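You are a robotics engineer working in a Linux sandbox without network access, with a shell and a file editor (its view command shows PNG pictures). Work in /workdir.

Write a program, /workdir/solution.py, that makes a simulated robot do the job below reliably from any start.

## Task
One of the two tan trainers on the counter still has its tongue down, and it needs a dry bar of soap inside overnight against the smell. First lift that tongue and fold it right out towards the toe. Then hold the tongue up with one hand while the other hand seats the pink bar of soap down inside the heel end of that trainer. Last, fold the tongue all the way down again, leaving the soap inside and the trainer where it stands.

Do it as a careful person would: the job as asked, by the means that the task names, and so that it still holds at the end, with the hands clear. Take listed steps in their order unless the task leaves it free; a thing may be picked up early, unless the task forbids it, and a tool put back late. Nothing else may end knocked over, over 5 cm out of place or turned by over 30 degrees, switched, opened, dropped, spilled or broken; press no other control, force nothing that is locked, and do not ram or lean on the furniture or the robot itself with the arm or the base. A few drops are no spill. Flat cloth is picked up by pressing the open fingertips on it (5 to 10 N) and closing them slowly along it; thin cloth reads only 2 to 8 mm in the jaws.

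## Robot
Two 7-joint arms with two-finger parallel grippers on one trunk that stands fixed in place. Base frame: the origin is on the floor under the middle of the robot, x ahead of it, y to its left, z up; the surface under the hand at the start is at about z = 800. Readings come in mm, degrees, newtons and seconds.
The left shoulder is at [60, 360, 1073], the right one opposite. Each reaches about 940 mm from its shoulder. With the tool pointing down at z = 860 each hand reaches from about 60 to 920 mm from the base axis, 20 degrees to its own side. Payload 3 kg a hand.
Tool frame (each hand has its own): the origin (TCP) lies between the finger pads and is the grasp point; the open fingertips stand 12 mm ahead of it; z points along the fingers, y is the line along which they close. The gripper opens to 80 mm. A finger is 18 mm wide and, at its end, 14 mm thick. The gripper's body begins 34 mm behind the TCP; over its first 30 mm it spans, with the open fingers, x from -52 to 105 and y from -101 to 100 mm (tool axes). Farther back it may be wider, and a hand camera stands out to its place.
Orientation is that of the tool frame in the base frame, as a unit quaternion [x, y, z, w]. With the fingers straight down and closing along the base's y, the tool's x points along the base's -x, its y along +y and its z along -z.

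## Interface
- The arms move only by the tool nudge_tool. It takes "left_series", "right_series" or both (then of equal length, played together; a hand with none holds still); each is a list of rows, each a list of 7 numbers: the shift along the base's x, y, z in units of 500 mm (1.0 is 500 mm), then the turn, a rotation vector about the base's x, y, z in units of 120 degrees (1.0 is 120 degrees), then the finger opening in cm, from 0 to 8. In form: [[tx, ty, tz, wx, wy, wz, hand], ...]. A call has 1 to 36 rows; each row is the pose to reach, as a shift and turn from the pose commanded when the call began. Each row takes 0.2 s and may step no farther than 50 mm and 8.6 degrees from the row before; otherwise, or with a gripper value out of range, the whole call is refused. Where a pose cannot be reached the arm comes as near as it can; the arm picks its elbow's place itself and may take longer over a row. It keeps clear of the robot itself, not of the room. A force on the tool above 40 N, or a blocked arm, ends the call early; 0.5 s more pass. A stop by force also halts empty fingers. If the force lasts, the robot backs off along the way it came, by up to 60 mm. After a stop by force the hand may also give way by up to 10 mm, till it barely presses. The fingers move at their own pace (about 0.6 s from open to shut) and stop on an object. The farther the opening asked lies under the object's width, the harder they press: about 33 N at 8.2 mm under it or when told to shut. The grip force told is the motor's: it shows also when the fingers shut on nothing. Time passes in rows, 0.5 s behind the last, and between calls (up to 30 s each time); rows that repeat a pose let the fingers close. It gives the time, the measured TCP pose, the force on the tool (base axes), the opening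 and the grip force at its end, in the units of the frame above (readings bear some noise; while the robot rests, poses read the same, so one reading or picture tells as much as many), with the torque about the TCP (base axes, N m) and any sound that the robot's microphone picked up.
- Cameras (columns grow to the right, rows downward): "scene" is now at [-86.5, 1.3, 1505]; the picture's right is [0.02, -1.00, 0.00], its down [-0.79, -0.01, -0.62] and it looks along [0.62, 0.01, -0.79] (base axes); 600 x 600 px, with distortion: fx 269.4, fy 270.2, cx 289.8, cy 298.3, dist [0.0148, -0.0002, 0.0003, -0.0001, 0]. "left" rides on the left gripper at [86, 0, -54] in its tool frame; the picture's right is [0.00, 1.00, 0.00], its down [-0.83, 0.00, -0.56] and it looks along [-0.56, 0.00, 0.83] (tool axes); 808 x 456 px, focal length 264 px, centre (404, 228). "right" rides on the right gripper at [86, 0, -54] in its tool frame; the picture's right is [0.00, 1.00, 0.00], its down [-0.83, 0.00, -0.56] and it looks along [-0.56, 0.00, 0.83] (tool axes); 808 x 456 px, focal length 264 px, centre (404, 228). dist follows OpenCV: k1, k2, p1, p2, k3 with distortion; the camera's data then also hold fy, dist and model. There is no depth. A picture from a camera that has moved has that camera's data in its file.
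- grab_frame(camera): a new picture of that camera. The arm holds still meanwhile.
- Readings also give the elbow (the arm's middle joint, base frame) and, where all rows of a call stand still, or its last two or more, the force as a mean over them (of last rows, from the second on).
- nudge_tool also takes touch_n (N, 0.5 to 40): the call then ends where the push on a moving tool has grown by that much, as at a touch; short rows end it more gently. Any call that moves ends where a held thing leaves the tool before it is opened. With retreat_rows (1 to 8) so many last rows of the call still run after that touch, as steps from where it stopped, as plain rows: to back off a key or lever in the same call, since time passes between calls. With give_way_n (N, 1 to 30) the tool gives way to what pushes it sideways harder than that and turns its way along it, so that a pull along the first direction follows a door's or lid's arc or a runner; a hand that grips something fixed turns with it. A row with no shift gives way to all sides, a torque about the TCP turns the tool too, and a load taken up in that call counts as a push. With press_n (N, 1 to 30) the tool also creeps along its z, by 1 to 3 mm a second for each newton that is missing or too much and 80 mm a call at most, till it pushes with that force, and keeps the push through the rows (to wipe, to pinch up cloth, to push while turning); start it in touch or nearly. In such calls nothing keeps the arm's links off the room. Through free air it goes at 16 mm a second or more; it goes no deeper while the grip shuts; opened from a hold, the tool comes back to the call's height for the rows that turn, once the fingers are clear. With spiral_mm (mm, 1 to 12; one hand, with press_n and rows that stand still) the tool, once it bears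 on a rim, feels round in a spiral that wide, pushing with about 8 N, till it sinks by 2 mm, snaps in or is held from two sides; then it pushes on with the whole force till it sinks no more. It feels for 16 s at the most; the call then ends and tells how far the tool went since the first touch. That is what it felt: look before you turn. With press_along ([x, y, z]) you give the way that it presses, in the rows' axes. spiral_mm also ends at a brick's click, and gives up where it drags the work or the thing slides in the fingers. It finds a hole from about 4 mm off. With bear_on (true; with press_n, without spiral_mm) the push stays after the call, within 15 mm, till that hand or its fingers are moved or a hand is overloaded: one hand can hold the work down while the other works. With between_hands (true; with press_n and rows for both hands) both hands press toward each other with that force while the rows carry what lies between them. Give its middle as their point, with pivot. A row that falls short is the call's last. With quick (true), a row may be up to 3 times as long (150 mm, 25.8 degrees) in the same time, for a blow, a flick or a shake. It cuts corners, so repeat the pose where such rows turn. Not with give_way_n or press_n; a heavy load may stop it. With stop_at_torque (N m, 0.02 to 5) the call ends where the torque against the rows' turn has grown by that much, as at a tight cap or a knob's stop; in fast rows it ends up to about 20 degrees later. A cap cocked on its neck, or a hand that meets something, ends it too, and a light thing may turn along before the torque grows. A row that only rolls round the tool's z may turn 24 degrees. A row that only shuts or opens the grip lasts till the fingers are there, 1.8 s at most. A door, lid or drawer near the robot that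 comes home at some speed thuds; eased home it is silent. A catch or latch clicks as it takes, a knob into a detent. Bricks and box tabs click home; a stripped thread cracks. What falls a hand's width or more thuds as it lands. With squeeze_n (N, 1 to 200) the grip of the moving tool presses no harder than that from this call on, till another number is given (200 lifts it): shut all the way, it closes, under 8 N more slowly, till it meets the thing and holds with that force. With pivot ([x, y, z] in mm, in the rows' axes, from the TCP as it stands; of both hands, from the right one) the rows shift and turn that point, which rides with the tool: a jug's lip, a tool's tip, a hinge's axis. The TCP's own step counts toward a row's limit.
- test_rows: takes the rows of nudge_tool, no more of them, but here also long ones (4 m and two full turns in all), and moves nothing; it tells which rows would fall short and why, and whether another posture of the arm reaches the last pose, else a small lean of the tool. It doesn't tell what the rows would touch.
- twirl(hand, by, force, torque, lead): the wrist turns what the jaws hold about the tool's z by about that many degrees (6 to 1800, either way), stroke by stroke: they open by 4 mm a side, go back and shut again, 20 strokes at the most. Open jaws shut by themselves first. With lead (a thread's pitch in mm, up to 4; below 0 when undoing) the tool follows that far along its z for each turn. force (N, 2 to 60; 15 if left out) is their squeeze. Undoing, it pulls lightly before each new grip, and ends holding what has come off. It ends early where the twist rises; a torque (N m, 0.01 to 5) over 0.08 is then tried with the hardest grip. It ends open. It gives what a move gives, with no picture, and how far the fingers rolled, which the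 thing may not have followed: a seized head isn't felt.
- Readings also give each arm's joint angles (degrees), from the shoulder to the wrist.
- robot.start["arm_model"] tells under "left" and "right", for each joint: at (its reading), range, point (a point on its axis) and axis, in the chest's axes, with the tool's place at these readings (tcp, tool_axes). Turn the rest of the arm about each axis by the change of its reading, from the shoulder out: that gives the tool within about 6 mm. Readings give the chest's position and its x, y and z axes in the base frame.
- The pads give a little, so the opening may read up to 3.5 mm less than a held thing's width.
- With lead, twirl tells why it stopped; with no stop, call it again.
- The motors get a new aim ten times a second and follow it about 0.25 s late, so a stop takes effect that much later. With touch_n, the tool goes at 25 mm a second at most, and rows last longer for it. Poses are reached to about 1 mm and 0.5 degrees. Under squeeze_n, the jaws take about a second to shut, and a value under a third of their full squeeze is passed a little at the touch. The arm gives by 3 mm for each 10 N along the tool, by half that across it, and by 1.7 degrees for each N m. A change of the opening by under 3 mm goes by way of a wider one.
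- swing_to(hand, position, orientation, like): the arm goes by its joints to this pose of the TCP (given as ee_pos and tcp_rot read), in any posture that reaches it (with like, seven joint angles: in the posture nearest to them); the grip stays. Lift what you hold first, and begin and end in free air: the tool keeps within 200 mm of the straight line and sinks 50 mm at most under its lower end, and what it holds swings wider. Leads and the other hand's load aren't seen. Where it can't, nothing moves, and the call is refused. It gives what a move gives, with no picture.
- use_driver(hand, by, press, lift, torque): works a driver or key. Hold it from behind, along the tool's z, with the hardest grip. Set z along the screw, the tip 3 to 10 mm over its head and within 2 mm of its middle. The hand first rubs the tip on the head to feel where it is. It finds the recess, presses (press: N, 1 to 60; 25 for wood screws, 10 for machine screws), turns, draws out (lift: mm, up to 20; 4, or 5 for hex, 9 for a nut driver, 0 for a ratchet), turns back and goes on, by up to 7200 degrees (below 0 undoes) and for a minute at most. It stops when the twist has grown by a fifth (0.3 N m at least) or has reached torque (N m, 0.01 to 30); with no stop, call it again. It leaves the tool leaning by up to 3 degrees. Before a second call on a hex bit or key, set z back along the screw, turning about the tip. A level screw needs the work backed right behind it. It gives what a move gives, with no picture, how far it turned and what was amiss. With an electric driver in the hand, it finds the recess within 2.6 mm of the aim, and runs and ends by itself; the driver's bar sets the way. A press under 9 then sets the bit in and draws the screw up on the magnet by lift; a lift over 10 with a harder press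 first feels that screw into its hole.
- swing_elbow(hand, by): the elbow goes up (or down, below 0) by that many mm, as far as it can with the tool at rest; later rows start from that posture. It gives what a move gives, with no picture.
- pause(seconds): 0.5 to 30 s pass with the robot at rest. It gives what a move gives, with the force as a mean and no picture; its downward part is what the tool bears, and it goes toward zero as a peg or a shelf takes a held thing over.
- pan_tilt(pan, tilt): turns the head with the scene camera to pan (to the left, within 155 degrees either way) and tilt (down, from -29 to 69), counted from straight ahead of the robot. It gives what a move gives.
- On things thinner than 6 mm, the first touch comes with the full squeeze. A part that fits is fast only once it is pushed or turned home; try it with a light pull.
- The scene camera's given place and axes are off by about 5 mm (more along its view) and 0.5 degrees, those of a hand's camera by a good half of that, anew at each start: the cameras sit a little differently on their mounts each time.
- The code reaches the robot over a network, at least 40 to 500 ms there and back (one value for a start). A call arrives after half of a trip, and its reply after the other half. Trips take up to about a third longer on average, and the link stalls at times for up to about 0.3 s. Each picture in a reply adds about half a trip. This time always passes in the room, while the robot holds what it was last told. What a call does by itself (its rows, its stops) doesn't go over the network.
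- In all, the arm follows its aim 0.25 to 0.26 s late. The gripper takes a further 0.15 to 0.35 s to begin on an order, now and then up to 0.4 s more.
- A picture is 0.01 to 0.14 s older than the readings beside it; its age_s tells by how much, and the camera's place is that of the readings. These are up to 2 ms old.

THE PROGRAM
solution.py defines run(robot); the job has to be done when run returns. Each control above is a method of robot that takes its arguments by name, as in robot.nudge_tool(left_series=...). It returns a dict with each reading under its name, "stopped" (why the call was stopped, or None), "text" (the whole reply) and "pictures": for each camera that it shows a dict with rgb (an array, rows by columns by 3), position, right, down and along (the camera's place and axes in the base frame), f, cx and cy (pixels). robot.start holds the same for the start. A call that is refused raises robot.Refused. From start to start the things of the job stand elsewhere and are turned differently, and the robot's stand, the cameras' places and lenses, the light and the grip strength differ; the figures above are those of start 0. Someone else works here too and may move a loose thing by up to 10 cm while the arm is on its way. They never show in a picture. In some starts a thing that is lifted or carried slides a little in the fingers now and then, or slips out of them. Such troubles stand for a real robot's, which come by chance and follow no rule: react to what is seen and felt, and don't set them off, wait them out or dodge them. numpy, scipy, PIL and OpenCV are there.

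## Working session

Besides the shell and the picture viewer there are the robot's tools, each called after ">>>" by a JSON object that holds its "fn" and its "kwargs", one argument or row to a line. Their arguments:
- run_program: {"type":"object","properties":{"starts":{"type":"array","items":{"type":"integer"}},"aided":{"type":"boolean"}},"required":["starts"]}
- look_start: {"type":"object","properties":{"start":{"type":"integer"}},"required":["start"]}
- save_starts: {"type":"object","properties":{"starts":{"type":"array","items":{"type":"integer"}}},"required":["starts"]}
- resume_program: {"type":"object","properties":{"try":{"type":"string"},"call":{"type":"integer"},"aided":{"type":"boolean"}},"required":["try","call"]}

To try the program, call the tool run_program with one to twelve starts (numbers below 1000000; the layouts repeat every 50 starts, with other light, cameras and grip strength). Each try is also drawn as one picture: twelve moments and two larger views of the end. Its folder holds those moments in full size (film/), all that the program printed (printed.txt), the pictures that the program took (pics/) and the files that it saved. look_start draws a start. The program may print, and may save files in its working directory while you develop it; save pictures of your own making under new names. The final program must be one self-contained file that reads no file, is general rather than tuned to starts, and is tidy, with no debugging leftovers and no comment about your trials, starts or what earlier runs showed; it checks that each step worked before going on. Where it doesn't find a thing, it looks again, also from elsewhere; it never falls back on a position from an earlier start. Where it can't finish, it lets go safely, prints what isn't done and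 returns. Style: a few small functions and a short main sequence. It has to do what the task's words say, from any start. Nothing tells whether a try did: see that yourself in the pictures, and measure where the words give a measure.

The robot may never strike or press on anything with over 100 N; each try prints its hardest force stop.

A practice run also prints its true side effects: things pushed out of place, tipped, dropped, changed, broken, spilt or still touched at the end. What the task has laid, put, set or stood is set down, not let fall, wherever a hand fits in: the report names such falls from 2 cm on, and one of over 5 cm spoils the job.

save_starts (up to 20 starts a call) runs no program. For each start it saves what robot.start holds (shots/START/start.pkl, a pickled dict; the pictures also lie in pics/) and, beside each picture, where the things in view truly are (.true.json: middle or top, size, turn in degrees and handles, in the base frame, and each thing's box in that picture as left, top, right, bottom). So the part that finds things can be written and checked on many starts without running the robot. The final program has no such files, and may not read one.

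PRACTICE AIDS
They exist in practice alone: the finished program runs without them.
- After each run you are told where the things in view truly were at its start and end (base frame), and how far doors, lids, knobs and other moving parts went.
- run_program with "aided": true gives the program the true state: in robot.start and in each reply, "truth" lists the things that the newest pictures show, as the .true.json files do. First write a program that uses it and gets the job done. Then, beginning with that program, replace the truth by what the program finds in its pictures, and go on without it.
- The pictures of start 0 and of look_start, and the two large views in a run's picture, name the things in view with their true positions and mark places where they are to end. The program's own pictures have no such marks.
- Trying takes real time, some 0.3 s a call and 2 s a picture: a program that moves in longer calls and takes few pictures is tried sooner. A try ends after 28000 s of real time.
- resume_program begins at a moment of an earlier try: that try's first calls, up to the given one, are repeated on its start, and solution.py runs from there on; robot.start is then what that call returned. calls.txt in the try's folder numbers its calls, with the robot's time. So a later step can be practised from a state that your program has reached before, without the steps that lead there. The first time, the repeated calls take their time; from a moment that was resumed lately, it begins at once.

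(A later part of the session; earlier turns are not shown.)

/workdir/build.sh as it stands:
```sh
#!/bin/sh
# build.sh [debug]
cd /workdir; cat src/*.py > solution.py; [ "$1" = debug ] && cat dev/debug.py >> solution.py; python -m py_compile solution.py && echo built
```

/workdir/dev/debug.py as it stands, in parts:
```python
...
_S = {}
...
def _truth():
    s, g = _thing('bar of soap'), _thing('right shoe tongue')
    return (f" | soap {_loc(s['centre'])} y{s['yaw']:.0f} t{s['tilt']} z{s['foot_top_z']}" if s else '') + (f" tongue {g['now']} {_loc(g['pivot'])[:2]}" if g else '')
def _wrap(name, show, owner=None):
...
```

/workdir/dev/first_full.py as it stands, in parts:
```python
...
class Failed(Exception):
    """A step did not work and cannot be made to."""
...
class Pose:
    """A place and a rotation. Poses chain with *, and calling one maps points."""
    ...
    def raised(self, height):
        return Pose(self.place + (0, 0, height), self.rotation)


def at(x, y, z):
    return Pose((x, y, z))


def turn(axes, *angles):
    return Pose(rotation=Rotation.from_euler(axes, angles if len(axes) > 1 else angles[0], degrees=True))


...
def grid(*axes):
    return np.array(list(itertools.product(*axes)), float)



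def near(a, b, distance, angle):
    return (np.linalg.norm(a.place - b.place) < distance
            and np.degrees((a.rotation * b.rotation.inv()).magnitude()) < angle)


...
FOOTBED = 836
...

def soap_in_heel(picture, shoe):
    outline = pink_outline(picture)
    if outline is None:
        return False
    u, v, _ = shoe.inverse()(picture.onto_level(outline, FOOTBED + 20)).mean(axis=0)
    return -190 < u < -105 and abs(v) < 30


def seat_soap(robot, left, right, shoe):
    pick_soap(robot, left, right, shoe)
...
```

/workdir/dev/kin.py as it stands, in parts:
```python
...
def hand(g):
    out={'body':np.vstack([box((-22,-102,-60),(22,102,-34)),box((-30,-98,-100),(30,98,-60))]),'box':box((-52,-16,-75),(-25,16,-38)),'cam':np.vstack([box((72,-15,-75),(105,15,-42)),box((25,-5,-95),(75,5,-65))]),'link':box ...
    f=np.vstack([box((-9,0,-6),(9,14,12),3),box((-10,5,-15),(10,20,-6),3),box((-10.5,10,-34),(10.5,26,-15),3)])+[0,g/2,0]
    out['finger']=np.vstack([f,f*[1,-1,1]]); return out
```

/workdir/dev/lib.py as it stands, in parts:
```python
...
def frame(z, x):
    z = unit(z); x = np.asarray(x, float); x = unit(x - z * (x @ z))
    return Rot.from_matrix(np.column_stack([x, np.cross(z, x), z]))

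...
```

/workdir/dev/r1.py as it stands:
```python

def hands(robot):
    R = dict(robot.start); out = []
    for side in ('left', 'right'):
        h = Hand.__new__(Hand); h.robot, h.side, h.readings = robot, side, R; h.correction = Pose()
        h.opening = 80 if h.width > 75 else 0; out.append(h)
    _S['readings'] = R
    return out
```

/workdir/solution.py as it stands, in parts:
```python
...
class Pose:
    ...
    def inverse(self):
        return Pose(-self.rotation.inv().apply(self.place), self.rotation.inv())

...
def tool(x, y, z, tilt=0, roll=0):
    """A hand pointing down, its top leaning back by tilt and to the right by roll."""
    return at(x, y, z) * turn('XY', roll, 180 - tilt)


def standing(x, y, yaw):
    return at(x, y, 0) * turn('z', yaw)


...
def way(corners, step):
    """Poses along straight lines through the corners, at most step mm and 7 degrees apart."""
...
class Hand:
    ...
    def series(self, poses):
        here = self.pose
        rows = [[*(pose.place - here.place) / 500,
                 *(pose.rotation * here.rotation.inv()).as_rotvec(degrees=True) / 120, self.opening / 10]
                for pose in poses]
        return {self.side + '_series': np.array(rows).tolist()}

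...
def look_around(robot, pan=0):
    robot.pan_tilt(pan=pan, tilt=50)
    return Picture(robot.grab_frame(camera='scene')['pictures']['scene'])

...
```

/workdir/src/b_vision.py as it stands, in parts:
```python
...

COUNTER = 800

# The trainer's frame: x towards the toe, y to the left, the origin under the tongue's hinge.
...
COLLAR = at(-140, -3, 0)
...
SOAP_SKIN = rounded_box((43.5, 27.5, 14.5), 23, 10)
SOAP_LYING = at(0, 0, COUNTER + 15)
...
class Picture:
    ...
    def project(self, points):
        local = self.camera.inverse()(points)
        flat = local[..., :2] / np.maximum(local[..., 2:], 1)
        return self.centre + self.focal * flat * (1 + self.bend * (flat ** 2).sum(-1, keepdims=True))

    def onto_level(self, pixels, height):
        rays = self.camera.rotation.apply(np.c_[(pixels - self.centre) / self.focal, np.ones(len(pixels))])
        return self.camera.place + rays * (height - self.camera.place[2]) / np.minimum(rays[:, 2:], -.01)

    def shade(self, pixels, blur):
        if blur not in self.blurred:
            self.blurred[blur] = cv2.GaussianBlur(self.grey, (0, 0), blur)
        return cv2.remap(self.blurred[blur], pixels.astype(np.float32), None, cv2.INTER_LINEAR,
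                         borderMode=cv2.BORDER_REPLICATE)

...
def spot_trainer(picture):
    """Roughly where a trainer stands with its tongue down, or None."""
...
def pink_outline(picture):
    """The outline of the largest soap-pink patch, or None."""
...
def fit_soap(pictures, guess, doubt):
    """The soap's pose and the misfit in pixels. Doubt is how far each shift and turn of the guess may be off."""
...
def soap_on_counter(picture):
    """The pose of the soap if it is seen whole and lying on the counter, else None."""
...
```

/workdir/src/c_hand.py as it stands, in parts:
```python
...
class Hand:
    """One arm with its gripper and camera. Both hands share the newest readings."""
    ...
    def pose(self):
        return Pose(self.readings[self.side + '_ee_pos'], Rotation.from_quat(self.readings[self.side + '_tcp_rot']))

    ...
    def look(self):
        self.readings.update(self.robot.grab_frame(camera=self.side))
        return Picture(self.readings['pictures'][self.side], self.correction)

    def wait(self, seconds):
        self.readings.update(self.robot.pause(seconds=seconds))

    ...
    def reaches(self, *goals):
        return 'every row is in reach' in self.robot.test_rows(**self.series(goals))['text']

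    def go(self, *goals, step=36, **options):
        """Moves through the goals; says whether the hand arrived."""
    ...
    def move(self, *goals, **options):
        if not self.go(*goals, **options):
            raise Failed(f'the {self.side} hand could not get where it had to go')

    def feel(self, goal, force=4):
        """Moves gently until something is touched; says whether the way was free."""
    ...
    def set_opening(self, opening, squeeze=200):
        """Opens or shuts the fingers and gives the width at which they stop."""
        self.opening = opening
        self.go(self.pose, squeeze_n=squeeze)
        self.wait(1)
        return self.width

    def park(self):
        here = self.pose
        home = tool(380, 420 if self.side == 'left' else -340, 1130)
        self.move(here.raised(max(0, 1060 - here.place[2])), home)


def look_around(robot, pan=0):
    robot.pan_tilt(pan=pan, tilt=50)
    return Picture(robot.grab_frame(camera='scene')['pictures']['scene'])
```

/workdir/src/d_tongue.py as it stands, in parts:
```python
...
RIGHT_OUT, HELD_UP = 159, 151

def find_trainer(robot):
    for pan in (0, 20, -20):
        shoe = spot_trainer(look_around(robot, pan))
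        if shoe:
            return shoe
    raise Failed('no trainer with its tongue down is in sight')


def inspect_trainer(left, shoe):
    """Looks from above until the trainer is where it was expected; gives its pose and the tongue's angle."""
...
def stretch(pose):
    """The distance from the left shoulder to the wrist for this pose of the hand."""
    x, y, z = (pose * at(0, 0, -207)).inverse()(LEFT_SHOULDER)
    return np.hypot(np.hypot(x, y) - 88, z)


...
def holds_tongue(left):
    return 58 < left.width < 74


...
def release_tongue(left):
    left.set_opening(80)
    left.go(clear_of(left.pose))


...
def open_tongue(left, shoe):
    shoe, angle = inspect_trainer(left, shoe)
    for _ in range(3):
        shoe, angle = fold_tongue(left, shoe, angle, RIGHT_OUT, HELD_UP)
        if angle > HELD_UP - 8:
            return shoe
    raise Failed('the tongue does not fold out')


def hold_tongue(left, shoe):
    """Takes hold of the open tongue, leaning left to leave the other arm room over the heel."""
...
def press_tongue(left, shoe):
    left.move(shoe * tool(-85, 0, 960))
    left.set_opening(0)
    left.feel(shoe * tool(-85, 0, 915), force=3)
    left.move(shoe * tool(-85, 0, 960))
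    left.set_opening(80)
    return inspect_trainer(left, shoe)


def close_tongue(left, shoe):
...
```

>>> {"fn": "resume_program", "kwargs": {
  "try": "027_start23",
  "call": 37,
  "aided": true
}}

```text
start 23: the program ran to its end; ended at 90 s after 15 calls; force stops 0; side effects: soap bar is still touched; picture: runs/029_start23/film.png
truly, at the start (base frame, mm): right shoe tongue middle [652.0, 64.0, 904.0], turned to -0.0 degrees (shut 0.0, open 160.0); bar of soap middle [472.0, -214.0, 815.0], turned 122.0 degrees; inside of the right trainer top [645.0, 61.0, 836.0], turned 8.0 degrees; toothbrush middle [688.0, 338.0, 863.0], turned 51.0 degrees; tile cleaner bottle trigger middle [847.0, -306.0, 1025.0], turned to -0.0 degrees (shut 0.0, open 20.0); left shoe tongue middle [786.0, 214.0, 892.0], turned to 159.7 degrees (shut 0.0, open 160.0); shoelace middle [583.0, -191.0, 802.0]; bottle cap middle [904.0, 126.0, 1028.0], turned -140.0 degrees; left tan trainer middle [661.0, 192.0, 861.0], turned 10.0 degrees; clear plastic box middle [697.0, 336.0, 830.0], turned -78.0 degrees; spray switch middle [799.0, 637.0, 1125.0], turned to -0.0 degrees (shut 0.0, open 22.0); shoelace middle [582.0, -336.0, 802.0]; dial middle [720.0, -350.0, 848.0], turned to 0.0 degrees (shut 0.0, open 355.0); spray head middle [819.0, 633.0, 1105.0], turned to 0.0 degrees (shut -25.0, open 30.0); dryer door middle [596.0, -606.0, 1022.0], turned to 0.0 degrees (shut 0.0, open 115.0); clear lid middle [696.0, 341.0, 802.0], turned -78.0 degrees
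truly, at the end (base frame, mm): right shoe tongue middle [770.0, 81.0, 900.0], turned to 152.0 degrees (shut 0.0, open 160.0); bar of soap middle [452.0, -149.0, 815.0], turned 120.0 degrees; inside of the right trainer top [645.0, 62.0, 836.0], turned 8.0 degrees; shoelace middle [583.0, -191.0, 802.0]; shoelace middle [582.0, -336.0, 802.0]; right tan trainer middle [644.0, 63.0, 861.0], turned 8.0 degrees; sponge middle [750.0, -265.0, 816.0]; dial middle [720.0, -350.0, 848.0], turned to 0.0 degrees (shut 0.0, open 355.0); kitchen timer middle [720.0, -350.0, 817.0], turned -100.0 degrees; left tan trainer middle [661.0, 192.0, 861.0], turned 10.0 degrees; yellow-green cloth middle [832.0, -108.0, 806.0]; toothbrush middle [688.0, 338.0, 863.0], turned 51.0 degrees; soft white brush middle [832.0, 72.0, 818.0], turned -122.0 degrees; clear plastic box middle [697.0, 336.0, 830.0], turned -78.0 degrees
truly, parts that move: right shoe tongue turns from 0 (shut) to 160 (open) degrees: -0 at the start, -0 to 152 on the way, 152 at the end; tile cleaner bottle trigger turns from 0 (shut) to 20 (open) degrees: -0 at the start, -0 to -0 on the way, -0 at the end; left shoe tongue turns from 0 (shut) to 160 (open) degrees: 159.7 at the start, 159.7 to 159.7 on the way, 159.7 at the end; spray switch turns from 0 (shut) to 22 (open) degrees: -0 at the start, -0 to -0 on the way, -0 at the end; dial turns from 0 (shut) to 355 (open) degrees: 0 at the start, 0 to 0 on the way, 0 at the end; spray head turns from -25 (shut) to 30 (open) degrees: 0 at the start, 0 to 0 on the way, 0 at the end; dryer door turns from 0 (shut) to 115 (open) degrees: 0 at the start, 0 to 0 on the way, 0 at the end
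start [-275.4, -250.0, 841.9] [-0.6  0.   0.7] 0.0 29.1  | soap [-277.0, -252.1, 815.0] y122 t0 z[80 
still [-275.4, -250.0, 841.9] [ 0.5 -0.3  1.1] 0.0 28.1  | soap [-277.0, -252.1, 815.0] y122 t0 z[80 
still [-275.4, -250.0, 841.9] [ 0.3 -0.3  1. ] 0.0 28.5  | soap [-277.0, -252.1, 815.0] y122 t0 z[80 
still [-275.4, -250.0, 841.9] [ 0.7 -0.7  2. ] 0.0 28.8  | soap [-277.0, -252.1, 815.0] y122 t0 z[80 
press [-275.2, -249.9, 841.4] [-1.2  1.1  7.3] 0.0 28.5  | soap [-277.0, -252.1, 815.0] y122 t0 z[80 
press [-275.2, -250.0, 841.5] [-2.   1.6  5.1] 0.0 28.4  | soap [-277.0, -252.1, 815.0] y122 t0 z[80 
press [-275.2, -250.0, 841.5] [ 0.8 -1.5  5.4] 0.0 28.8  | soap [-277.0, -252.1, 815.0] y122 t0 z[80 
open [-276.0, -250.0, 854.4] [ 1.2 -0.2  0.1] 23.9 0.1  | soap [-277.0, -252.1, 815.0] y122 t0 z[80 
felt [-276.6, -250.4, 842.0] [0.3 0.6 0.5] 23.9 0.1  | soap [-277.0, -252.1, 815.0] y122 t0 z[80 
drag [-289.5, -169.8, 841.4] [ 0.6 -1.3  5.1] 23.8 0.0  | soap [-287.6, -184.9, 815.0] y120 t1 z[79
```

```bash
cd /workdir; cat > dev/r2.py <<'E'

def run(robot):
    left, right = hands(robot); shoe = _S['shoe'] = standing(600.5, 27.5, 2.9); right.opening = 35
    print(right.readings['left_joint angles'], right.readings['right_joint angles'], right.readings['left_elbow'], right.readings['right_elbow'], (shoe.inverse()*left.pose).rotation.as_euler('XYZ',degrees=True))
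    for t, r, z in ((13, 4, 922), (13, 4, 880), (17, 7, 922), (17, 4, 922), (20, 7, 922), (13, 10, 922)):
        print(t, r, z, robot.test_rows(**right.series(way([right.pose, shoe * tool(-142, -3, z, t, r)], 30)))['text'][:230])
    look_around(robot)
E
cat src/*.py dev/debug.py dev/r1.py dev/r2.py > solution.py
```

```text
(no output)
```

>>> {"fn": "resume_program", "kwargs": {
  "try": "027_start49",
  "call": 66
}}

```text
start 49: the program ran to its end; ended at 126 s after 8 calls; force stops 0; side effects: soap bar tipped; shoe right tongue is still touched; picture: runs/030_start49/film.png
truly, at the start (base frame, mm): right shoe tongue middle [541.0, 24.0, 904.0], turned to -0.0 degrees (shut 0.0, open 160.0); bar of soap middle [399.0, -162.0, 815.0], turned 88.0 degrees; inside of the right trainer top [534.0, 21.0, 836.0], turned 4.0 degrees; toothbrush middle [688.0, 338.0, 863.0], turned 51.0 degrees; left tan trainer middle [661.0, 192.0, 861.0], turned 10.0 degrees; left shoe tongue middle [786.0, 214.0, 892.0], turned to 159.7 degrees (shut 0.0, open 160.0); clear plastic box middle [697.0, 336.0, 830.0], turned -78.0 degrees; clear lid middle [696.0, 341.0, 802.0], turned -78.0 degrees; tile cleaner bottle trigger middle [847.0, -306.0, 1025.0], turned to -0.0 degrees (shut 0.0, open 20.0); bottle cap middle [904.0, 126.0, 1028.0], turned -140.0 degrees; right tan trainer middle [533.0, 23.0, 861.0], turned 4.0 degrees; dryer door middle [596.0, -606.0, 1022.0], turned to 0.0 degrees (shut 0.0, open 115.0); shoelace middle [583.0, -191.0, 802.0]; shoelace middle [582.0, -336.0, 802.0]; dial middle [720.0, -350.0, 848.0], turned to 0.0 degrees (shut 0.0, open 355.0); spray head middle [819.0, 633.0, 1105.0], turned to 0.0 degrees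 (shut -25.0, open 30.0)
truly, at the end (base frame, mm): right shoe tongue middle [658.0, 30.0, 901.0], turned to 152.6 degrees (shut 0.0, open 160.0); bar of soap middle [451.0, 24.0, 865.0], turned 3.0 degrees; inside of the right trainer top [533.0, 22.0, 837.0], turned 3.0 degrees; right tan trainer middle [532.0, 24.0, 862.0], turned 3.0 degrees; soft white brush middle [832.0, 72.0, 818.0], turned -122.0 degrees; left tan trainer middle [661.0, 192.0, 861.0], turned 10.0 degrees; left shoe tongue middle [786.0, 214.0, 892.0], turned to 159.7 degrees (shut 0.0, open 160.0); yellow-green cloth middle [832.0, -108.0, 806.0]; shoe soap bottle middle [904.0, 126.0, 916.0], turned -140.0 degrees; bottle cap middle [904.0, 126.0, 1028.0], turned -140.0 degrees; shoelace middle [583.0, -191.0, 802.0]; horsehair brush middle [914.0, 223.0, 819.0], turned -137.0 degrees; toothbrush middle [688.0, 338.0, 863.0], turned 51.0 degrees; clear plastic box middle [697.0, 336.0, 830.0], turned -78.0 degrees; sponge middle [750.0, -265.0, 816.0]; white brush tray middle [968.0, -95.0, 823.0], turned 0.0 degrees
truly, parts that move: right shoe tongue turns from 0 (shut) to 160 (open) degrees: -0 at the start, -0 to 159.7 on the way, 152.6 at the end; left shoe tongue turns from 0 (shut) to 160 (open) degrees: 159.7 at the start, 159.7 to 159.7 on the way, 159.7 at the end; tile cleaner bottle trigger turns from 0 (shut) to 20 (open) degrees: -0 at the start, -0 to -0 on the way, -0 at the end; dryer door turns from 0 (shut) to 115 (open) degrees: 0 at the start, 0 to 0 on the way, 0 at the end; dial turns from 0 (shut) to 355 (open) degrees: 0 at the start, 0 to 0 on the way, 0 at the end; spray head turns from -25 (shut) to 30 (open) degrees: 0 at the start, 0 to 0 on the way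, 0 at the end
[-115.8, -54.2, 123.6, 85.4, 63.7, 72.8, -4.5] [-66.4, -17.9, 115.0, 139.8, 27.5, 17.5, 24.9] [244.5, 134.7, 1221.6] [74.9, -209.8, 1360.3] [ 164.7   -6.1 -179.8]
13 4 922 right hand would fall short: row 1 (row 1: the arm would meet the other arm; short by 8.0 mm and 3.0 degrees; no clear posture reaches the last pose from here; it does with the tool turned by [15.0, 0.0, 3.0] degrees about the bas
13 4 880 every row is in reach
17 7 922 every row is in reach
17 4 922 right hand would fall short: row 1 (row 1: the arm would meet the other arm; short by 6.0 mm and 2.0 degrees; no clear posture reaches the last pose from here; it does with the tool turned by [10.0, 11.0, 4.0] degrees about the ba
20 7 922 every row is in reach
13 10 922 every row is in reach
```

```bash
cd /workdir
python - <<'E'
s=open('src/c_hand.py').read()
s=s.replace('''    def park(self):
        here = self.pose
        home = tool(380, 420 if self.side == 'left' else -340, 1130)
        self.move(here.raised(max(0, 1060 - here.place[2])), home)


def look_around(robot, pan=0):
    robot.pan_tilt(pan=pan, tilt=50)
    return Picture(robot.grab_frame(camera='scene')['pictures']['scene'])
''','''    def lift_elbow(self):
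        self.readings.update(self.robot.swing_elbow(hand=self.side, by=300))

    def park(self):
        here = self.pose
        self.go(here.raised(max(0, 1040 - here.place[2])))
        self.opening = 80
        self.move(tool(380, 420 if self.side == 'left' else -340, 1130))
        self.lift_elbow()


def survey(robot, left, right):
    """Pictures of the counter from the head and from the parked hands, one at a time."""
    for pan in (0, -20, 20):
        robot.pan_tilt(pan=pan, tilt=50)
        yield Picture(robot.grab_frame(camera='scene')['pictures']['scene'])
        if pan == 0:
            yield right.look()
            yield left.look()
''')
open('src/c_hand.py','w').write(s)
s=open('src/d_tongue.py').read()
s=s.replace('''def find_trainer(robot):
    for pan in (0, 20, -20):
        shoe = spot_trainer(look_around(robot, pan))
''','''def find_trainer(pictures):
    for picture in pictures:
        shoe = spot_trainer(picture)
''').replace('''    left.move(shoe * tool(-85, 0, 960))
    left.set_opening(0)
    left.feel(shoe * tool(-85, 0, 915), force=3)
    left.move(shoe * tool(-85, 0, 960))
    left.set_opening(80)
''','''    left.opening = 12
    left.move(shoe * tool(-85, 0, 955))
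    left.feel(shoe * tool(-85, 0, 918), force=3)
    left.move(shoe * tool(-85, 0, 955))
    left.opening = 80
''').replace('''        shoe, angle = inspect_trainer(left, shoe)
        if angle < HELD_UP - 15:''','''        shoe, angle = inspect_trainer(left, shoe)
        left.lift_elbow()
        if angle < HELD_UP - 15:''')
open('src/d_tongue.py','w').write(s)
s=open('src/b_vision.py').read()
s+='''

def shows_lettering(picture, soap):
    """Whether the face of the soap that looks along its z bears the lettering."""
    face = grid(np.arange(-12, 12, .25), np.arange(-22, 22, .25), [15]).reshape(96, -1, 3)[..., [1, 0, 2]]
    pixels = picture.project(soap(face))
    grain = picture.shade(pixels, 1) / picture.shade(pixels, 5) - 1
    strips = np.sqrt((grain ** 2).reshape(12, -1).mean(axis=1))
    print('strips', (strips * 1000).round())
    return strips.max() > 1.8 * np.sort(strips)[2]
'''
s+='''

def soap_in_heel(picture, shoe):
    outline = pink_outline(picture)
    if outline is None:
        return False
    u, v, _ = shoe.inverse()(picture.onto_level(outline, FOOTBED + 20)).mean(axis=0)
    return -190 < u < -105 and abs(v) < 30
'''
s=s.replace("COUNTER = 800\n","COUNTER, FOOTBED = 800, 836\n")
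open('src/b_vision.py','w').write(s)
E
cat > src/e_soap.py <<'E'

# ---------------------------------------------------------------- fetching the soap

# The two grips in the soap's frame.
WIDTH_GRIP = tool(25, 0, 1, tilt=-20) * at(0, 0, -3)
THICKNESS_GRIP = turn('x', 90) * tool(0, 0, 13, tilt=33) * at(0, 0, -3)
HAND_CORNERS = np.vstack([grid((-22, 22), np.linspace(-102, 102, 7), [-34]), [(-52, 0, -38), (105, 0, -42)]])


def holds_soap(hand):
    narrowest, widest = (42, 58) if hand.side == 'left' else (22, 34)
    return hand.opening == 0 and narrowest < hand.width < widest


def check_grip(hand):
    if not holds_soap(hand):
        raise Failed(f'the soap slipped from the {hand.side} hand')


def free_spot(shoe):
    """A place on the counter well to the right of the heel."""
    return at(430, shoe(COLLAR.place)[1] - 210, 0)


def find_soap(pictures):
    for picture in pictures:
        soap = soap_on_counter(picture)
        if soap:
            return soap
    raise Failed('the soap is not in sight on the counter')


def from_trainers(shoe, points):
    """The level offsets of points from the strip in which the pair of trainers stands."""
    local = shoe.inverse()(points)[..., :2]
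    return local - np.clip(local, (-160, 0), (40, 130))


def pick_grip(left, soap, shoe):
    """A grip on one end of the soap that is in reach and clear of the trainers, or None."""
    for end in sorted((soap, soap * turn('z', 180)), key=lambda pose: abs(pose.yaw)):
        grip = end * WIDTH_GRIP
        clear = np.linalg.norm(from_trainers(shoe, grip(HAND_CORNERS)), axis=1).min() > 64
        if abs(end.yaw) < 110 and clear and stretch(grip.raised(140)) < 711 and left.reaches(grip.raised(140), grip):
            return grip
    return None


def drag_soap(right, soap, shoe):
    """Slides the soap under the fingertips to where the left hand can take it."""
    away = from_trainers(shoe, soap.place)
    facing = turn('z', shoe.yaw + np.clip(np.degrees(np.arctan2(-away[1], -away[0])), 0, 90))
    right.move(at(*soap.place) * facing * tool(-20, 0, 170))
    soap = soap_on_counter(right.look()) or soap
    top = at(*soap.place) * facing * tool(-3, 0, 30, tilt=30)
    right.opening = 12
    right.move(top.raised(110), top.raised(45))
    if not right.feel(top.raised(-8)):
        goal = Pose(shoe((-290, -160, top.place[2])), top.rotation)
        right.go(Pose(top.place + facing((-30, 0, 0)), top.rotation), goal, step=8, press_n=6, press_along=[0, 0, -1])
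    right.park()


def pick_soap(robot, left, right, shoe):
    """The left hand takes the soap across its width, once a close look shows it where it was expected."""
    soap = None
    for _ in range(8):
        if soap is None:
            left.park()
            soap = find_soap(survey(robot, left, right))
        grip = pick_grip(left, soap, shoe)
        seen = None
        if grip:
            left.move(grip.raised(180), grip.raised(130))
            seen = soap_on_counter(left.look())
            closer = seen and pick_grip(left, seen, shoe)
            if closer and near(closer, grip, 25, 12):
                left.move(closer.raised(40))
                if left.feel(closer):
                    left.set_opening(0)
                if holds_soap(left):
                    return
                left.set_opening(80)
                left.move(closer.raised(130))
                seen = soap_on_counter(left.look())
        if seen is None:
            left.park()
            drag_soap(right, find_soap(survey(robot, left, right)), shoe)
        soap = seen
    raise Failed('the soap cannot be picked up')


def hand_over(left, right, shoe):
    """The right hand takes the soap from the left; says whether its lettered face was up."""
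    meeting = free_spot(shoe) * at(0, 0, 905) * turn('ZX', 50, -45)
    left.move(left.pose.raised(90), meeting * WIDTH_GRIP, step=20)
    check_grip(left)
    right.opening = 46
    right.move(meeting * THICKNESS_GRIP * at(0, 0, -150), meeting * THICKNESS_GRIP * at(0, 0, -60))
    pictures = left.look(), right.look()
    check_grip(left)
    soap, misfit = fit_soap(pictures, left.pose * WIDTH_GRIP.inverse(), (8, 2, 5, 3, 20, 3))
    right.move(soap * THICKNESS_GRIP * at(0, 0, -50))
    if misfit > 4 or not right.feel(soap * THICKNESS_GRIP):
        raise Failed('the right hand cannot get round the soap')
    right.set_opening(0)
    check_grip(right)
    left.set_opening(66)
    left.move(left.pose * at(0, 0, -80))
    left.opening = 80
    left.move(left.pose.raised(80))
    return shows_lettering(pictures[0], soap)


# ---------------------------------------------------------------- seating the soap

def in_collar(shoe, u, z, aside=0):
    """The right hand's pose with its fingers passing through the collar, leaning away from the left arm."""
    return shoe * tool(u, COLLAR.place[1] + aside + .12 * (904 - z), z, tilt=17, roll=7)


def over_rim(shoe, u, v):
    return shoe * tool(u, v, 975, tilt=20, roll=18)


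def lower_soap(right, shoe):
    """Stands the soap on edge on the footbed and lets go of it there."""
    right.move(free_spot(shoe) * tool(0, 0, 960, tilt=20, roll=18), over_rim(shoe, -150, -120), step=20)
    for shift in (0, -4, 4):
        soap, _ = fit_soap([right.look()], right.pose * THICKNESS_GRIP.inverse(), (8, 8, 1, 3, 2, 15))
        check_grip(right)
        held = right.pose.inverse() * soap
        ahead = (in_collar(Pose(), 0, 0) * held).place[0]
        u = np.clip(-142 - ahead, -144, -137) + shift
        right.move(over_rim(shoe, u, -8), step=15)
        check_grip(right)
        right.feel(in_collar(shoe, u, 950))
        right.feel(in_collar(shoe, u, 876))
        check_grip(right)
        if (right.pose * held)(SOAP_SKIN)[:, 2].min() < FOOTBED + 8:
            right.set_opening(35)
            right.move(right.pose * at(0, 0, -40), step=10)
            return
        right.move(in_collar(shoe, u, 950), over_rim(shoe, u, -8), step=10)
    raise Failed('the soap does not go down into the heel')


def lay_flat(right, shoe, side):
    """Wipes across the soap's upper edge, away from that side, until the soap is felt to lie flat."""
    right.opening = 4
    right.move(in_collar(shoe, -142, 925))
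    for _ in range(5):
        right.feel(in_collar(shoe, -142, 872), force=3)
        flat = right.pose.place[2] < 887
        right.move(in_collar(shoe, -142, 925), step=10)
        if flat:
            return
        right.move(in_collar(shoe, -142, 922, 17 * side))
        right.feel(in_collar(shoe, -142, 885, 17 * side), force=3)
        right.go(in_collar(shoe, -142, right.pose.place[2], -18 * side), step=1.5, press_n=4)
        right.move(right.pose.raised(10), in_collar(shoe, -142, 925), step=10)
    raise Failed('the soap does not lie flat in the heel')


def set_down(hand, shoe):
    spot = free_spot(shoe) * SOAP_LYING
    grip = spot * WIDTH_GRIP if hand.side == 'left' else spot.raised(14) * turn('x', -90) * THICKNESS_GRIP
    hand.go(grip.raised(max(60, hand.pose.place[2] - grip.place[2])), grip.raised(40), step=20)
    hand.feel(grip.raised(-8))
    hand.set_opening(hand.width + 16)
    hand.go(hand.pose * at(0, 0, -50))


def let_go(left, right, shoe):
    """Frees both hands, wherever they are, and parks them. Soap that is still held is set down."""
    right.wait(.5)
    if holds_soap(left) and holds_soap(right):
        right.set_opening(46)
    if near(right.pose, in_collar(shoe, -142, 925), 70, 20):
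        right.go(in_collar(shoe, -142, 950), over_rim(shoe, -142, -8), over_rim(shoe, -150, -200), step=15)
    elif not holds_soap(right):
        right.go(right.pose * at(0, 0, -70))
    if holds_soap(left):
        right.park()
        set_down(left, shoe)
    elif holds_tongue(left):
        release_tongue(left)
    left.park()
    if holds_soap(right):
        set_down(right, shoe)
    right.park()


def seat_soap(robot, left, right, shoe):
    """Brings the soap into the heel while the tongue is held up, starting afresh if something goes wrong."""
    inside, face_up = False, True
    for _ in range(5):
        try:
            if not inside:
                pick_soap(robot, left, right, shoe)
                face_up = hand_over(left, right, shoe)
                right.move(free_spot(shoe) * tool(0, 0, 895, tilt=20, roll=18), step=20)
            shoe = hold_tongue(left, shoe)
            if inside:
                right.move(over_rim(shoe, -150, -200), over_rim(shoe, -142, -8))
            else:
                lower_soap(right, shoe)
            lay_flat(right, shoe, 1 if face_up else -1)
            done = True
        except Failed as trouble:
            print(f'Starting again with the soap: {trouble}.')
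            done = False
        let_go(left, right, shoe)
        shoe, _ = inspect_trainer(left, shoe)
        inside = soap_in_heel(left.look(), shoe)
        if done and inside:
            return shoe
    raise Failed('the soap does not get into the heel')
E
cat > src/f_main.py <<'E'

# ---------------------------------------------------------------- the job

def run(robot):
    readings = dict(robot.start)
    left, right = Hand(robot, 'left', readings), Hand(robot, 'right', readings)
    left.park()
    right.park()
    shoe = open_tongue(left, find_trainer(survey(robot, left, right)))
    shoe = seat_soap(robot, left, right, shoe)
    shoe = close_tongue(left, shoe)
    print(soap_in_heel(left.look(), shoe))
    left.park()
E
cat >> dev/debug.py <<'E'
_wrap('lift_elbow', lambda r, h: f"{h.side} {h.readings[h.side + '_elbow']} {np.round(h.readings[h.side + '_joint angles']).astype(int).tolist()} {h.readings['stopped']}", Hand)
for _n in ('let_go', 'set_down'): _wrap(_n, lambda r, *a, **k: 'done' + _truth())
_wrap('shows_lettering', lambda r, *a: str(r) + _truth())
E
./build.sh debug; cat > dev/tr.sh <<'E'
#!/bin/sh
# tr.sh run_start [pattern]
grep -E "${2:-.}" /workdir/runs/$1/trace.txt | sed -e 's/ tongue [-0-9.]* \[.*\]$//' -e 's/ z\[[0-9., ]*\]//' -e 's/\.0\b//g' -e 's/ F \[[^]]*\]//' -e 's/  */ /g' | cut -c1-${3:-190}
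E
chmod +x dev/tr.sh
```

```text
built
```

>>> {"fn": "run_program", "kwargs": {
  "starts": [3,35,49],
  "aided": true
}}

```text
start 3: the program crashed; ended at 392 s after 217 calls; force stops 0; side effects: soap bar tipped; picture: runs/031_start3/film.png
truly, at the start (base frame, mm): right shoe tongue middle [652.0, 64.0, 904.0], turned to -0.0 degrees (shut 0.0, open 160.0); bar of soap middle [480.0, -172.0, 815.0], turned -98.0 degrees; inside of the right trainer top [645.0, 61.0, 836.0], turned 8.0 degrees; left tan trainer middle [661.0, 192.0, 861.0], turned 10.0 degrees; tile cleaner bottle trigger middle [847.0, -306.0, 1025.0], turned to -0.0 degrees (shut 0.0, open 20.0); shoelace middle [583.0, -191.0, 802.0]; right tan trainer middle [644.0, 63.0, 861.0], turned 8.0 degrees; toothbrush middle [688.0, 338.0, 863.0], turned 51.0 degrees; left shoe tongue middle [786.0, 214.0, 892.0], turned to 159.7 degrees (shut 0.0, open 160.0); shoelace middle [582.0, -336.0, 802.0]; dial middle [720.0, -350.0, 848.0], turned to 0.0 degrees (shut 0.0, open 355.0); clear plastic box middle [697.0, 336.0, 830.0], turned -78.0 degrees; sponge middle [750.0, -265.0, 816.0]; kitchen timer middle [720.0, -350.0, 817.0], turned -100.0 degrees; clear lid middle [696.0, 341.0, 802.0], turned -78.0 degrees; bottle cap middle [904.0, 126.0, 1028.0], turned -140.0 degrees
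truly, at the end (base frame, mm): right shoe tongue middle [769.0, 81.0, 901.0], turned to 151.2 degrees (shut 0.0, open 160.0); bar of soap middle [429.0, -155.0, 828.0], turned -179.0 degrees; inside of the right trainer top [645.0, 63.0, 836.0], turned 7.0 degrees; shoelace middle [583.0, -191.0, 802.0]; shoelace middle [582.0, -336.0, 802.0]; right tan trainer middle [644.0, 65.0, 861.0], turned 7.0 degrees; dial middle [720.0, -350.0, 848.0], turned to 0.0 degrees (shut 0.0, open 355.0); toothbrush middle [688.0, 338.0, 863.0], turned 51.0 degrees; sponge middle [750.0, -265.0, 816.0]; kitchen timer middle [720.0, -350.0, 817.0], turned -100.0 degrees; clear plastic box middle [697.0, 336.0, 830.0], turned -78.0 degrees
truly, parts that move: right shoe tongue turns from 0 (shut) to 160 (open) degrees: -0 at the start, -0 to 159.9 on the way, 151.2 at the end; tile cleaner bottle trigger turns from 0 (shut) to 20 (open) degrees: -0 at the start, -0 to -0 on the way, -0 at the end; left shoe tongue turns from 0 (shut) to 160 (open) degrees: 159.7 at the start, 159.7 to 159.7 on the way, 159.7 at the end; dial turns from 0 (shut) to 355 (open) degrees: 0 at the start, 0 to 0 on the way, 0 at the end; dryer door turns from 0 (shut) to 115 (open) degrees: 0 at the start, 0 to 0 on the way, 0 at the end
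strips [ 8.  8.  7.  6. 16. 50. 56. 44. 13.  7.  7.  6.]
Starting again with the soap: the right hand could not get where it had to go.
strips [ 9.  9.  7.  7. 16. 49. 55. 46. 14.  7.  7.  7.]
Starting again with the soap: the right hand could not get where it had to go.
Starting again with the soap: the left hand could not get where it had to go.
strips [5. 5. 6. 6. 8. 7. 7. 7. 7. 6. 7. 7.]
Starting again with the soap: the right hand could not get where it had to go.
Traceback (most recent call last):
  File "solution.py", line 742, in run
    shoe = seat_soap(robot, left, right, shoe)
  File "solution.py", line 727, in seat_soap
    let_go(left, right, shoe)
    ~~~~~~^^^^^^^^^^^^^^^^^^^
  File "solution.py", line 766, in g
    try: r = f(*a, **k)
             ~^^^^^^^^^
  File "solution.py", line 705, in let_go
    right.park()
    ~~~~~~~~~~^^
  File "solution.py", line 383, in park
    self.move(tool(380, 420 if self.side == 'left' else -340, 1130))
    ~~~~~~~~~^^^^^^^^^^^^^^^^^^^^^^^^^^^^^^^^^^^^^^^^^^^^^^^^^^^^^^^
  File "solution.py", line 354, in move
    raise Failed(f'the {self.side} hand could not get where it had to go')
<run_path>.Failed: the right hand could not get where it had to go

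start 35: the program crashed; ended at 363 s after 231 calls; force stops 4, the hardest at 92 N; side effects: none; picture: runs/031_start35/film.png
truly, at the start (base frame, mm): right shoe tongue middle [602.0, 115.0, 904.0], turned to -0.0 degrees (shut 0.0, open 160.0); bar of soap middle [558.0, -26.0, 815.0], turned 14.0 degrees; inside of the right trainer top [595.0, 111.0, 836.0], turned 8.0 degrees; tile cleaner bottle trigger middle [797.0, -256.0, 1025.0], turned to -0.0 degrees (shut 0.0, open 20.0); toothbrush middle [638.0, 388.0, 863.0], turned 51.0 degrees; left shoe tongue middle [736.0, 264.0, 892.0], turned to 159.7 degrees (shut 0.0, open 160.0); clear plastic box middle [647.0, 387.0, 830.0], turned -78.0 degrees; bottle cap middle [854.0, 176.0, 1028.0], turned -140.0 degrees; left tan trainer middle [611.0, 242.0, 861.0], turned 10.0 degrees; clear lid middle [646.0, 391.0, 802.0], turned -78.0 degrees; shoelace middle [533.0, -141.0, 802.0]; bottle cap middle [942.0, 217.0, 1118.0], turned -125.0 degrees; sponge middle [700.0, -215.0, 816.0]; dial middle [670.0, -300.0, 848.0], turned to 0.0 degrees (shut 0.0, open 355.0); spray head middle [769.0, 683.0, 1105.0], turned to 0.0 degrees (shut -25.0, open 30.0); right tan trainer middle [594.0, 113.0, 861.0], turned 8.0 degrees
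truly, at the end (base frame, mm): right shoe tongue middle [719.0, 131.0, 901.0], turned to 151.9 degrees (shut 0.0, open 160.0); bar of soap middle [431.0, -110.0, 815.0], turned 0.0 degrees; inside of the right trainer top [594.0, 111.0, 836.0], turned 8.0 degrees; right tan trainer middle [593.0, 113.0, 861.0], turned 8.0 degrees; left tan trainer middle [611.0, 242.0, 861.0], turned 10.0 degrees; left shoe tongue middle [736.0, 264.0, 892.0], turned to 159.7 degrees (shut 0.0, open 160.0); dryer door middle [546.0, -555.0, 1022.0], turned to 0.0 degrees (shut 0.0, open 115.0); bottle cap middle [854.0, 176.0, 1028.0], turned -140.0 degrees; soft white brush middle [782.0, 122.0, 818.0], turned -122.0 degrees; shoe soap bottle middle [854.0, 176.0, 916.0], turned -140.0 degrees; shoelace middle [532.0, -142.0, 802.0]; toothbrush middle [638.0, 388.0, 863.0], turned 51.0 degrees; yellow-green cloth middle [782.0, -58.0, 806.0]; clear plastic box middle [647.0, 387.0, 830.0], turned -78.0 degrees; shoelace middle [532.0, -285.0, 802.0]; clear lid middle [646.0, 391.0, 802.0], turned -78.0 degrees
truly, parts that move: right shoe tongue turns from 0 (shut) to 160 (open) degrees: -0 at the start, -0 to 160 on the way, 151.9 at the end; tile cleaner bottle trigger turns from 0 (shut) to 20 (open) degrees: -0 at the start, -0 to -0 on the way, -0 at the end; left shoe tongue turns from 0 (shut) to 160 (open) degrees: 159.7 at the start, 159.7 to 159.7 on the way, 159.7 at the end; dial turns from 0 (shut) to 355 (open) degrees: 0 at the start, 0 to 0 on the way, 0 at the end; spray head turns from -25 (shut) to 30 (open) degrees: 0 at the start, 0 to 0 on the way, 0 at the end; dryer door turns from 0 (shut) to 115 (open) degrees: 0 at the start, 0 to 0 on the way, 0 at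 the end; dryer heat knob turns from 0 (shut) to 90 (open) degrees: 0 at the start, 0 to 0 on the way, 0 at the end
Starting again with the soap: the right hand could not get where it had to go.
Starting again with the soap: the left hand could not get where it had to go.
Starting again with the soap: the right hand could not get where it had to go.
Starting again with the soap: the right hand could not get where it had to go.
Starting again with the soap: the right hand could not get where it had to go.
Traceback (most recent call last):
  File "solution.py", line 742, in run
    shoe = seat_soap(robot, left, right, shoe)
  File "solution.py", line 732, in seat_soap
    raise Failed('the soap does not get into the heel')
<run_path>.Failed: the soap does not get into the heel

start 49: the program ran to its end; ended at 297 s after 182 calls; force stops 0; side effects: none; picture: runs/031_start49/film.png
truly, at the start (base frame, mm): right shoe tongue middle [541.0, 24.0, 904.0], turned to -0.0 degrees (shut 0.0, open 160.0); bar of soap middle [399.0, -162.0, 815.0], turned 88.0 degrees; inside of the right trainer top [534.0, 21.0, 836.0], turned 4.0 degrees; toothbrush middle [688.0, 338.0, 863.0], turned 51.0 degrees; left tan trainer middle [661.0, 192.0, 861.0], turned 10.0 degrees; left shoe tongue middle [786.0, 214.0, 892.0], turned to 159.7 degrees (shut 0.0, open 160.0); clear plastic box middle [697.0, 336.0, 830.0], turned -78.0 degrees; clear lid middle [696.0, 341.0, 802.0], turned -78.0 degrees; tile cleaner bottle trigger middle [847.0, -306.0, 1025.0], turned to -0.0 degrees (shut 0.0, open 20.0); bottle cap middle [904.0, 126.0, 1028.0], turned -140.0 degrees; right tan trainer middle [533.0, 23.0, 861.0], turned 4.0 degrees; dryer door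 middle [596.0, -606.0, 1022.0], turned to 0.0 degrees (shut 0.0, open 115.0); shoelace middle [583.0, -191.0, 802.0]; shoelace middle [582.0, -336.0, 802.0]; dial middle [720.0, -350.0, 848.0], turned to 0.0 degrees (shut 0.0, open 355.0); spray head middle [819.0, 633.0, 1105.0], turned to 0.0 degrees (shut -25.0, open 30.0)
truly, at the end (base frame, mm): right shoe tongue middle [540.0, 18.0, 904.0], turned to -0.0 degrees (shut 0.0, open 160.0); bar of soap middle [463.0, 4.0, 850.0], turned -1.0 degrees; inside of the right trainer top [533.0, 15.0, 836.0], turned 6.0 degrees; dryer door middle [596.0, -606.0, 1022.0], turned to 0.0 degrees (shut 0.0, open 115.0); shoelace middle [582.0, -336.0, 802.0]; shoelace middle [583.0, -191.0, 802.0]; toothbrush middle [688.0, 338.0, 863.0], turned 51.0 degrees; dial middle [720.0, -350.0, 848.0], turned to 0.0 degrees (shut 0.0, open 355.0)
truly, parts that move: right shoe tongue turns from 0 (shut) to 160 (open) degrees: -0 at the start, -0 to 160 on the way, -0 at the end; left shoe tongue turns from 0 (shut) to 160 (open) degrees: 159.7 at the start, 159.7 to 159.7 on the way, 159.7 at the end; tile cleaner bottle trigger turns from 0 (shut) to 20 (open) degrees: -0 at the start, -0 to -0 on the way, -0 at the end; dryer door turns from 0 (shut) to 115 (open) degrees: 0 at the start, 0 to 0 on the way, 0 at the end; dial turns from 0 (shut) to 355 (open) degrees: 0 at the start, 0 to 0 on the way, 0 at the end; spray head turns from -25 (shut) to 30 (open) degrees: 0 at the start, 0 to 0 on the way, 0 at the end
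Starting again with the soap: the left hand could not get where it had to go.
strips [ 6.  6.  6. 12. 34. 45. 40. 14.  5.  6.  7.  8.]
True
```

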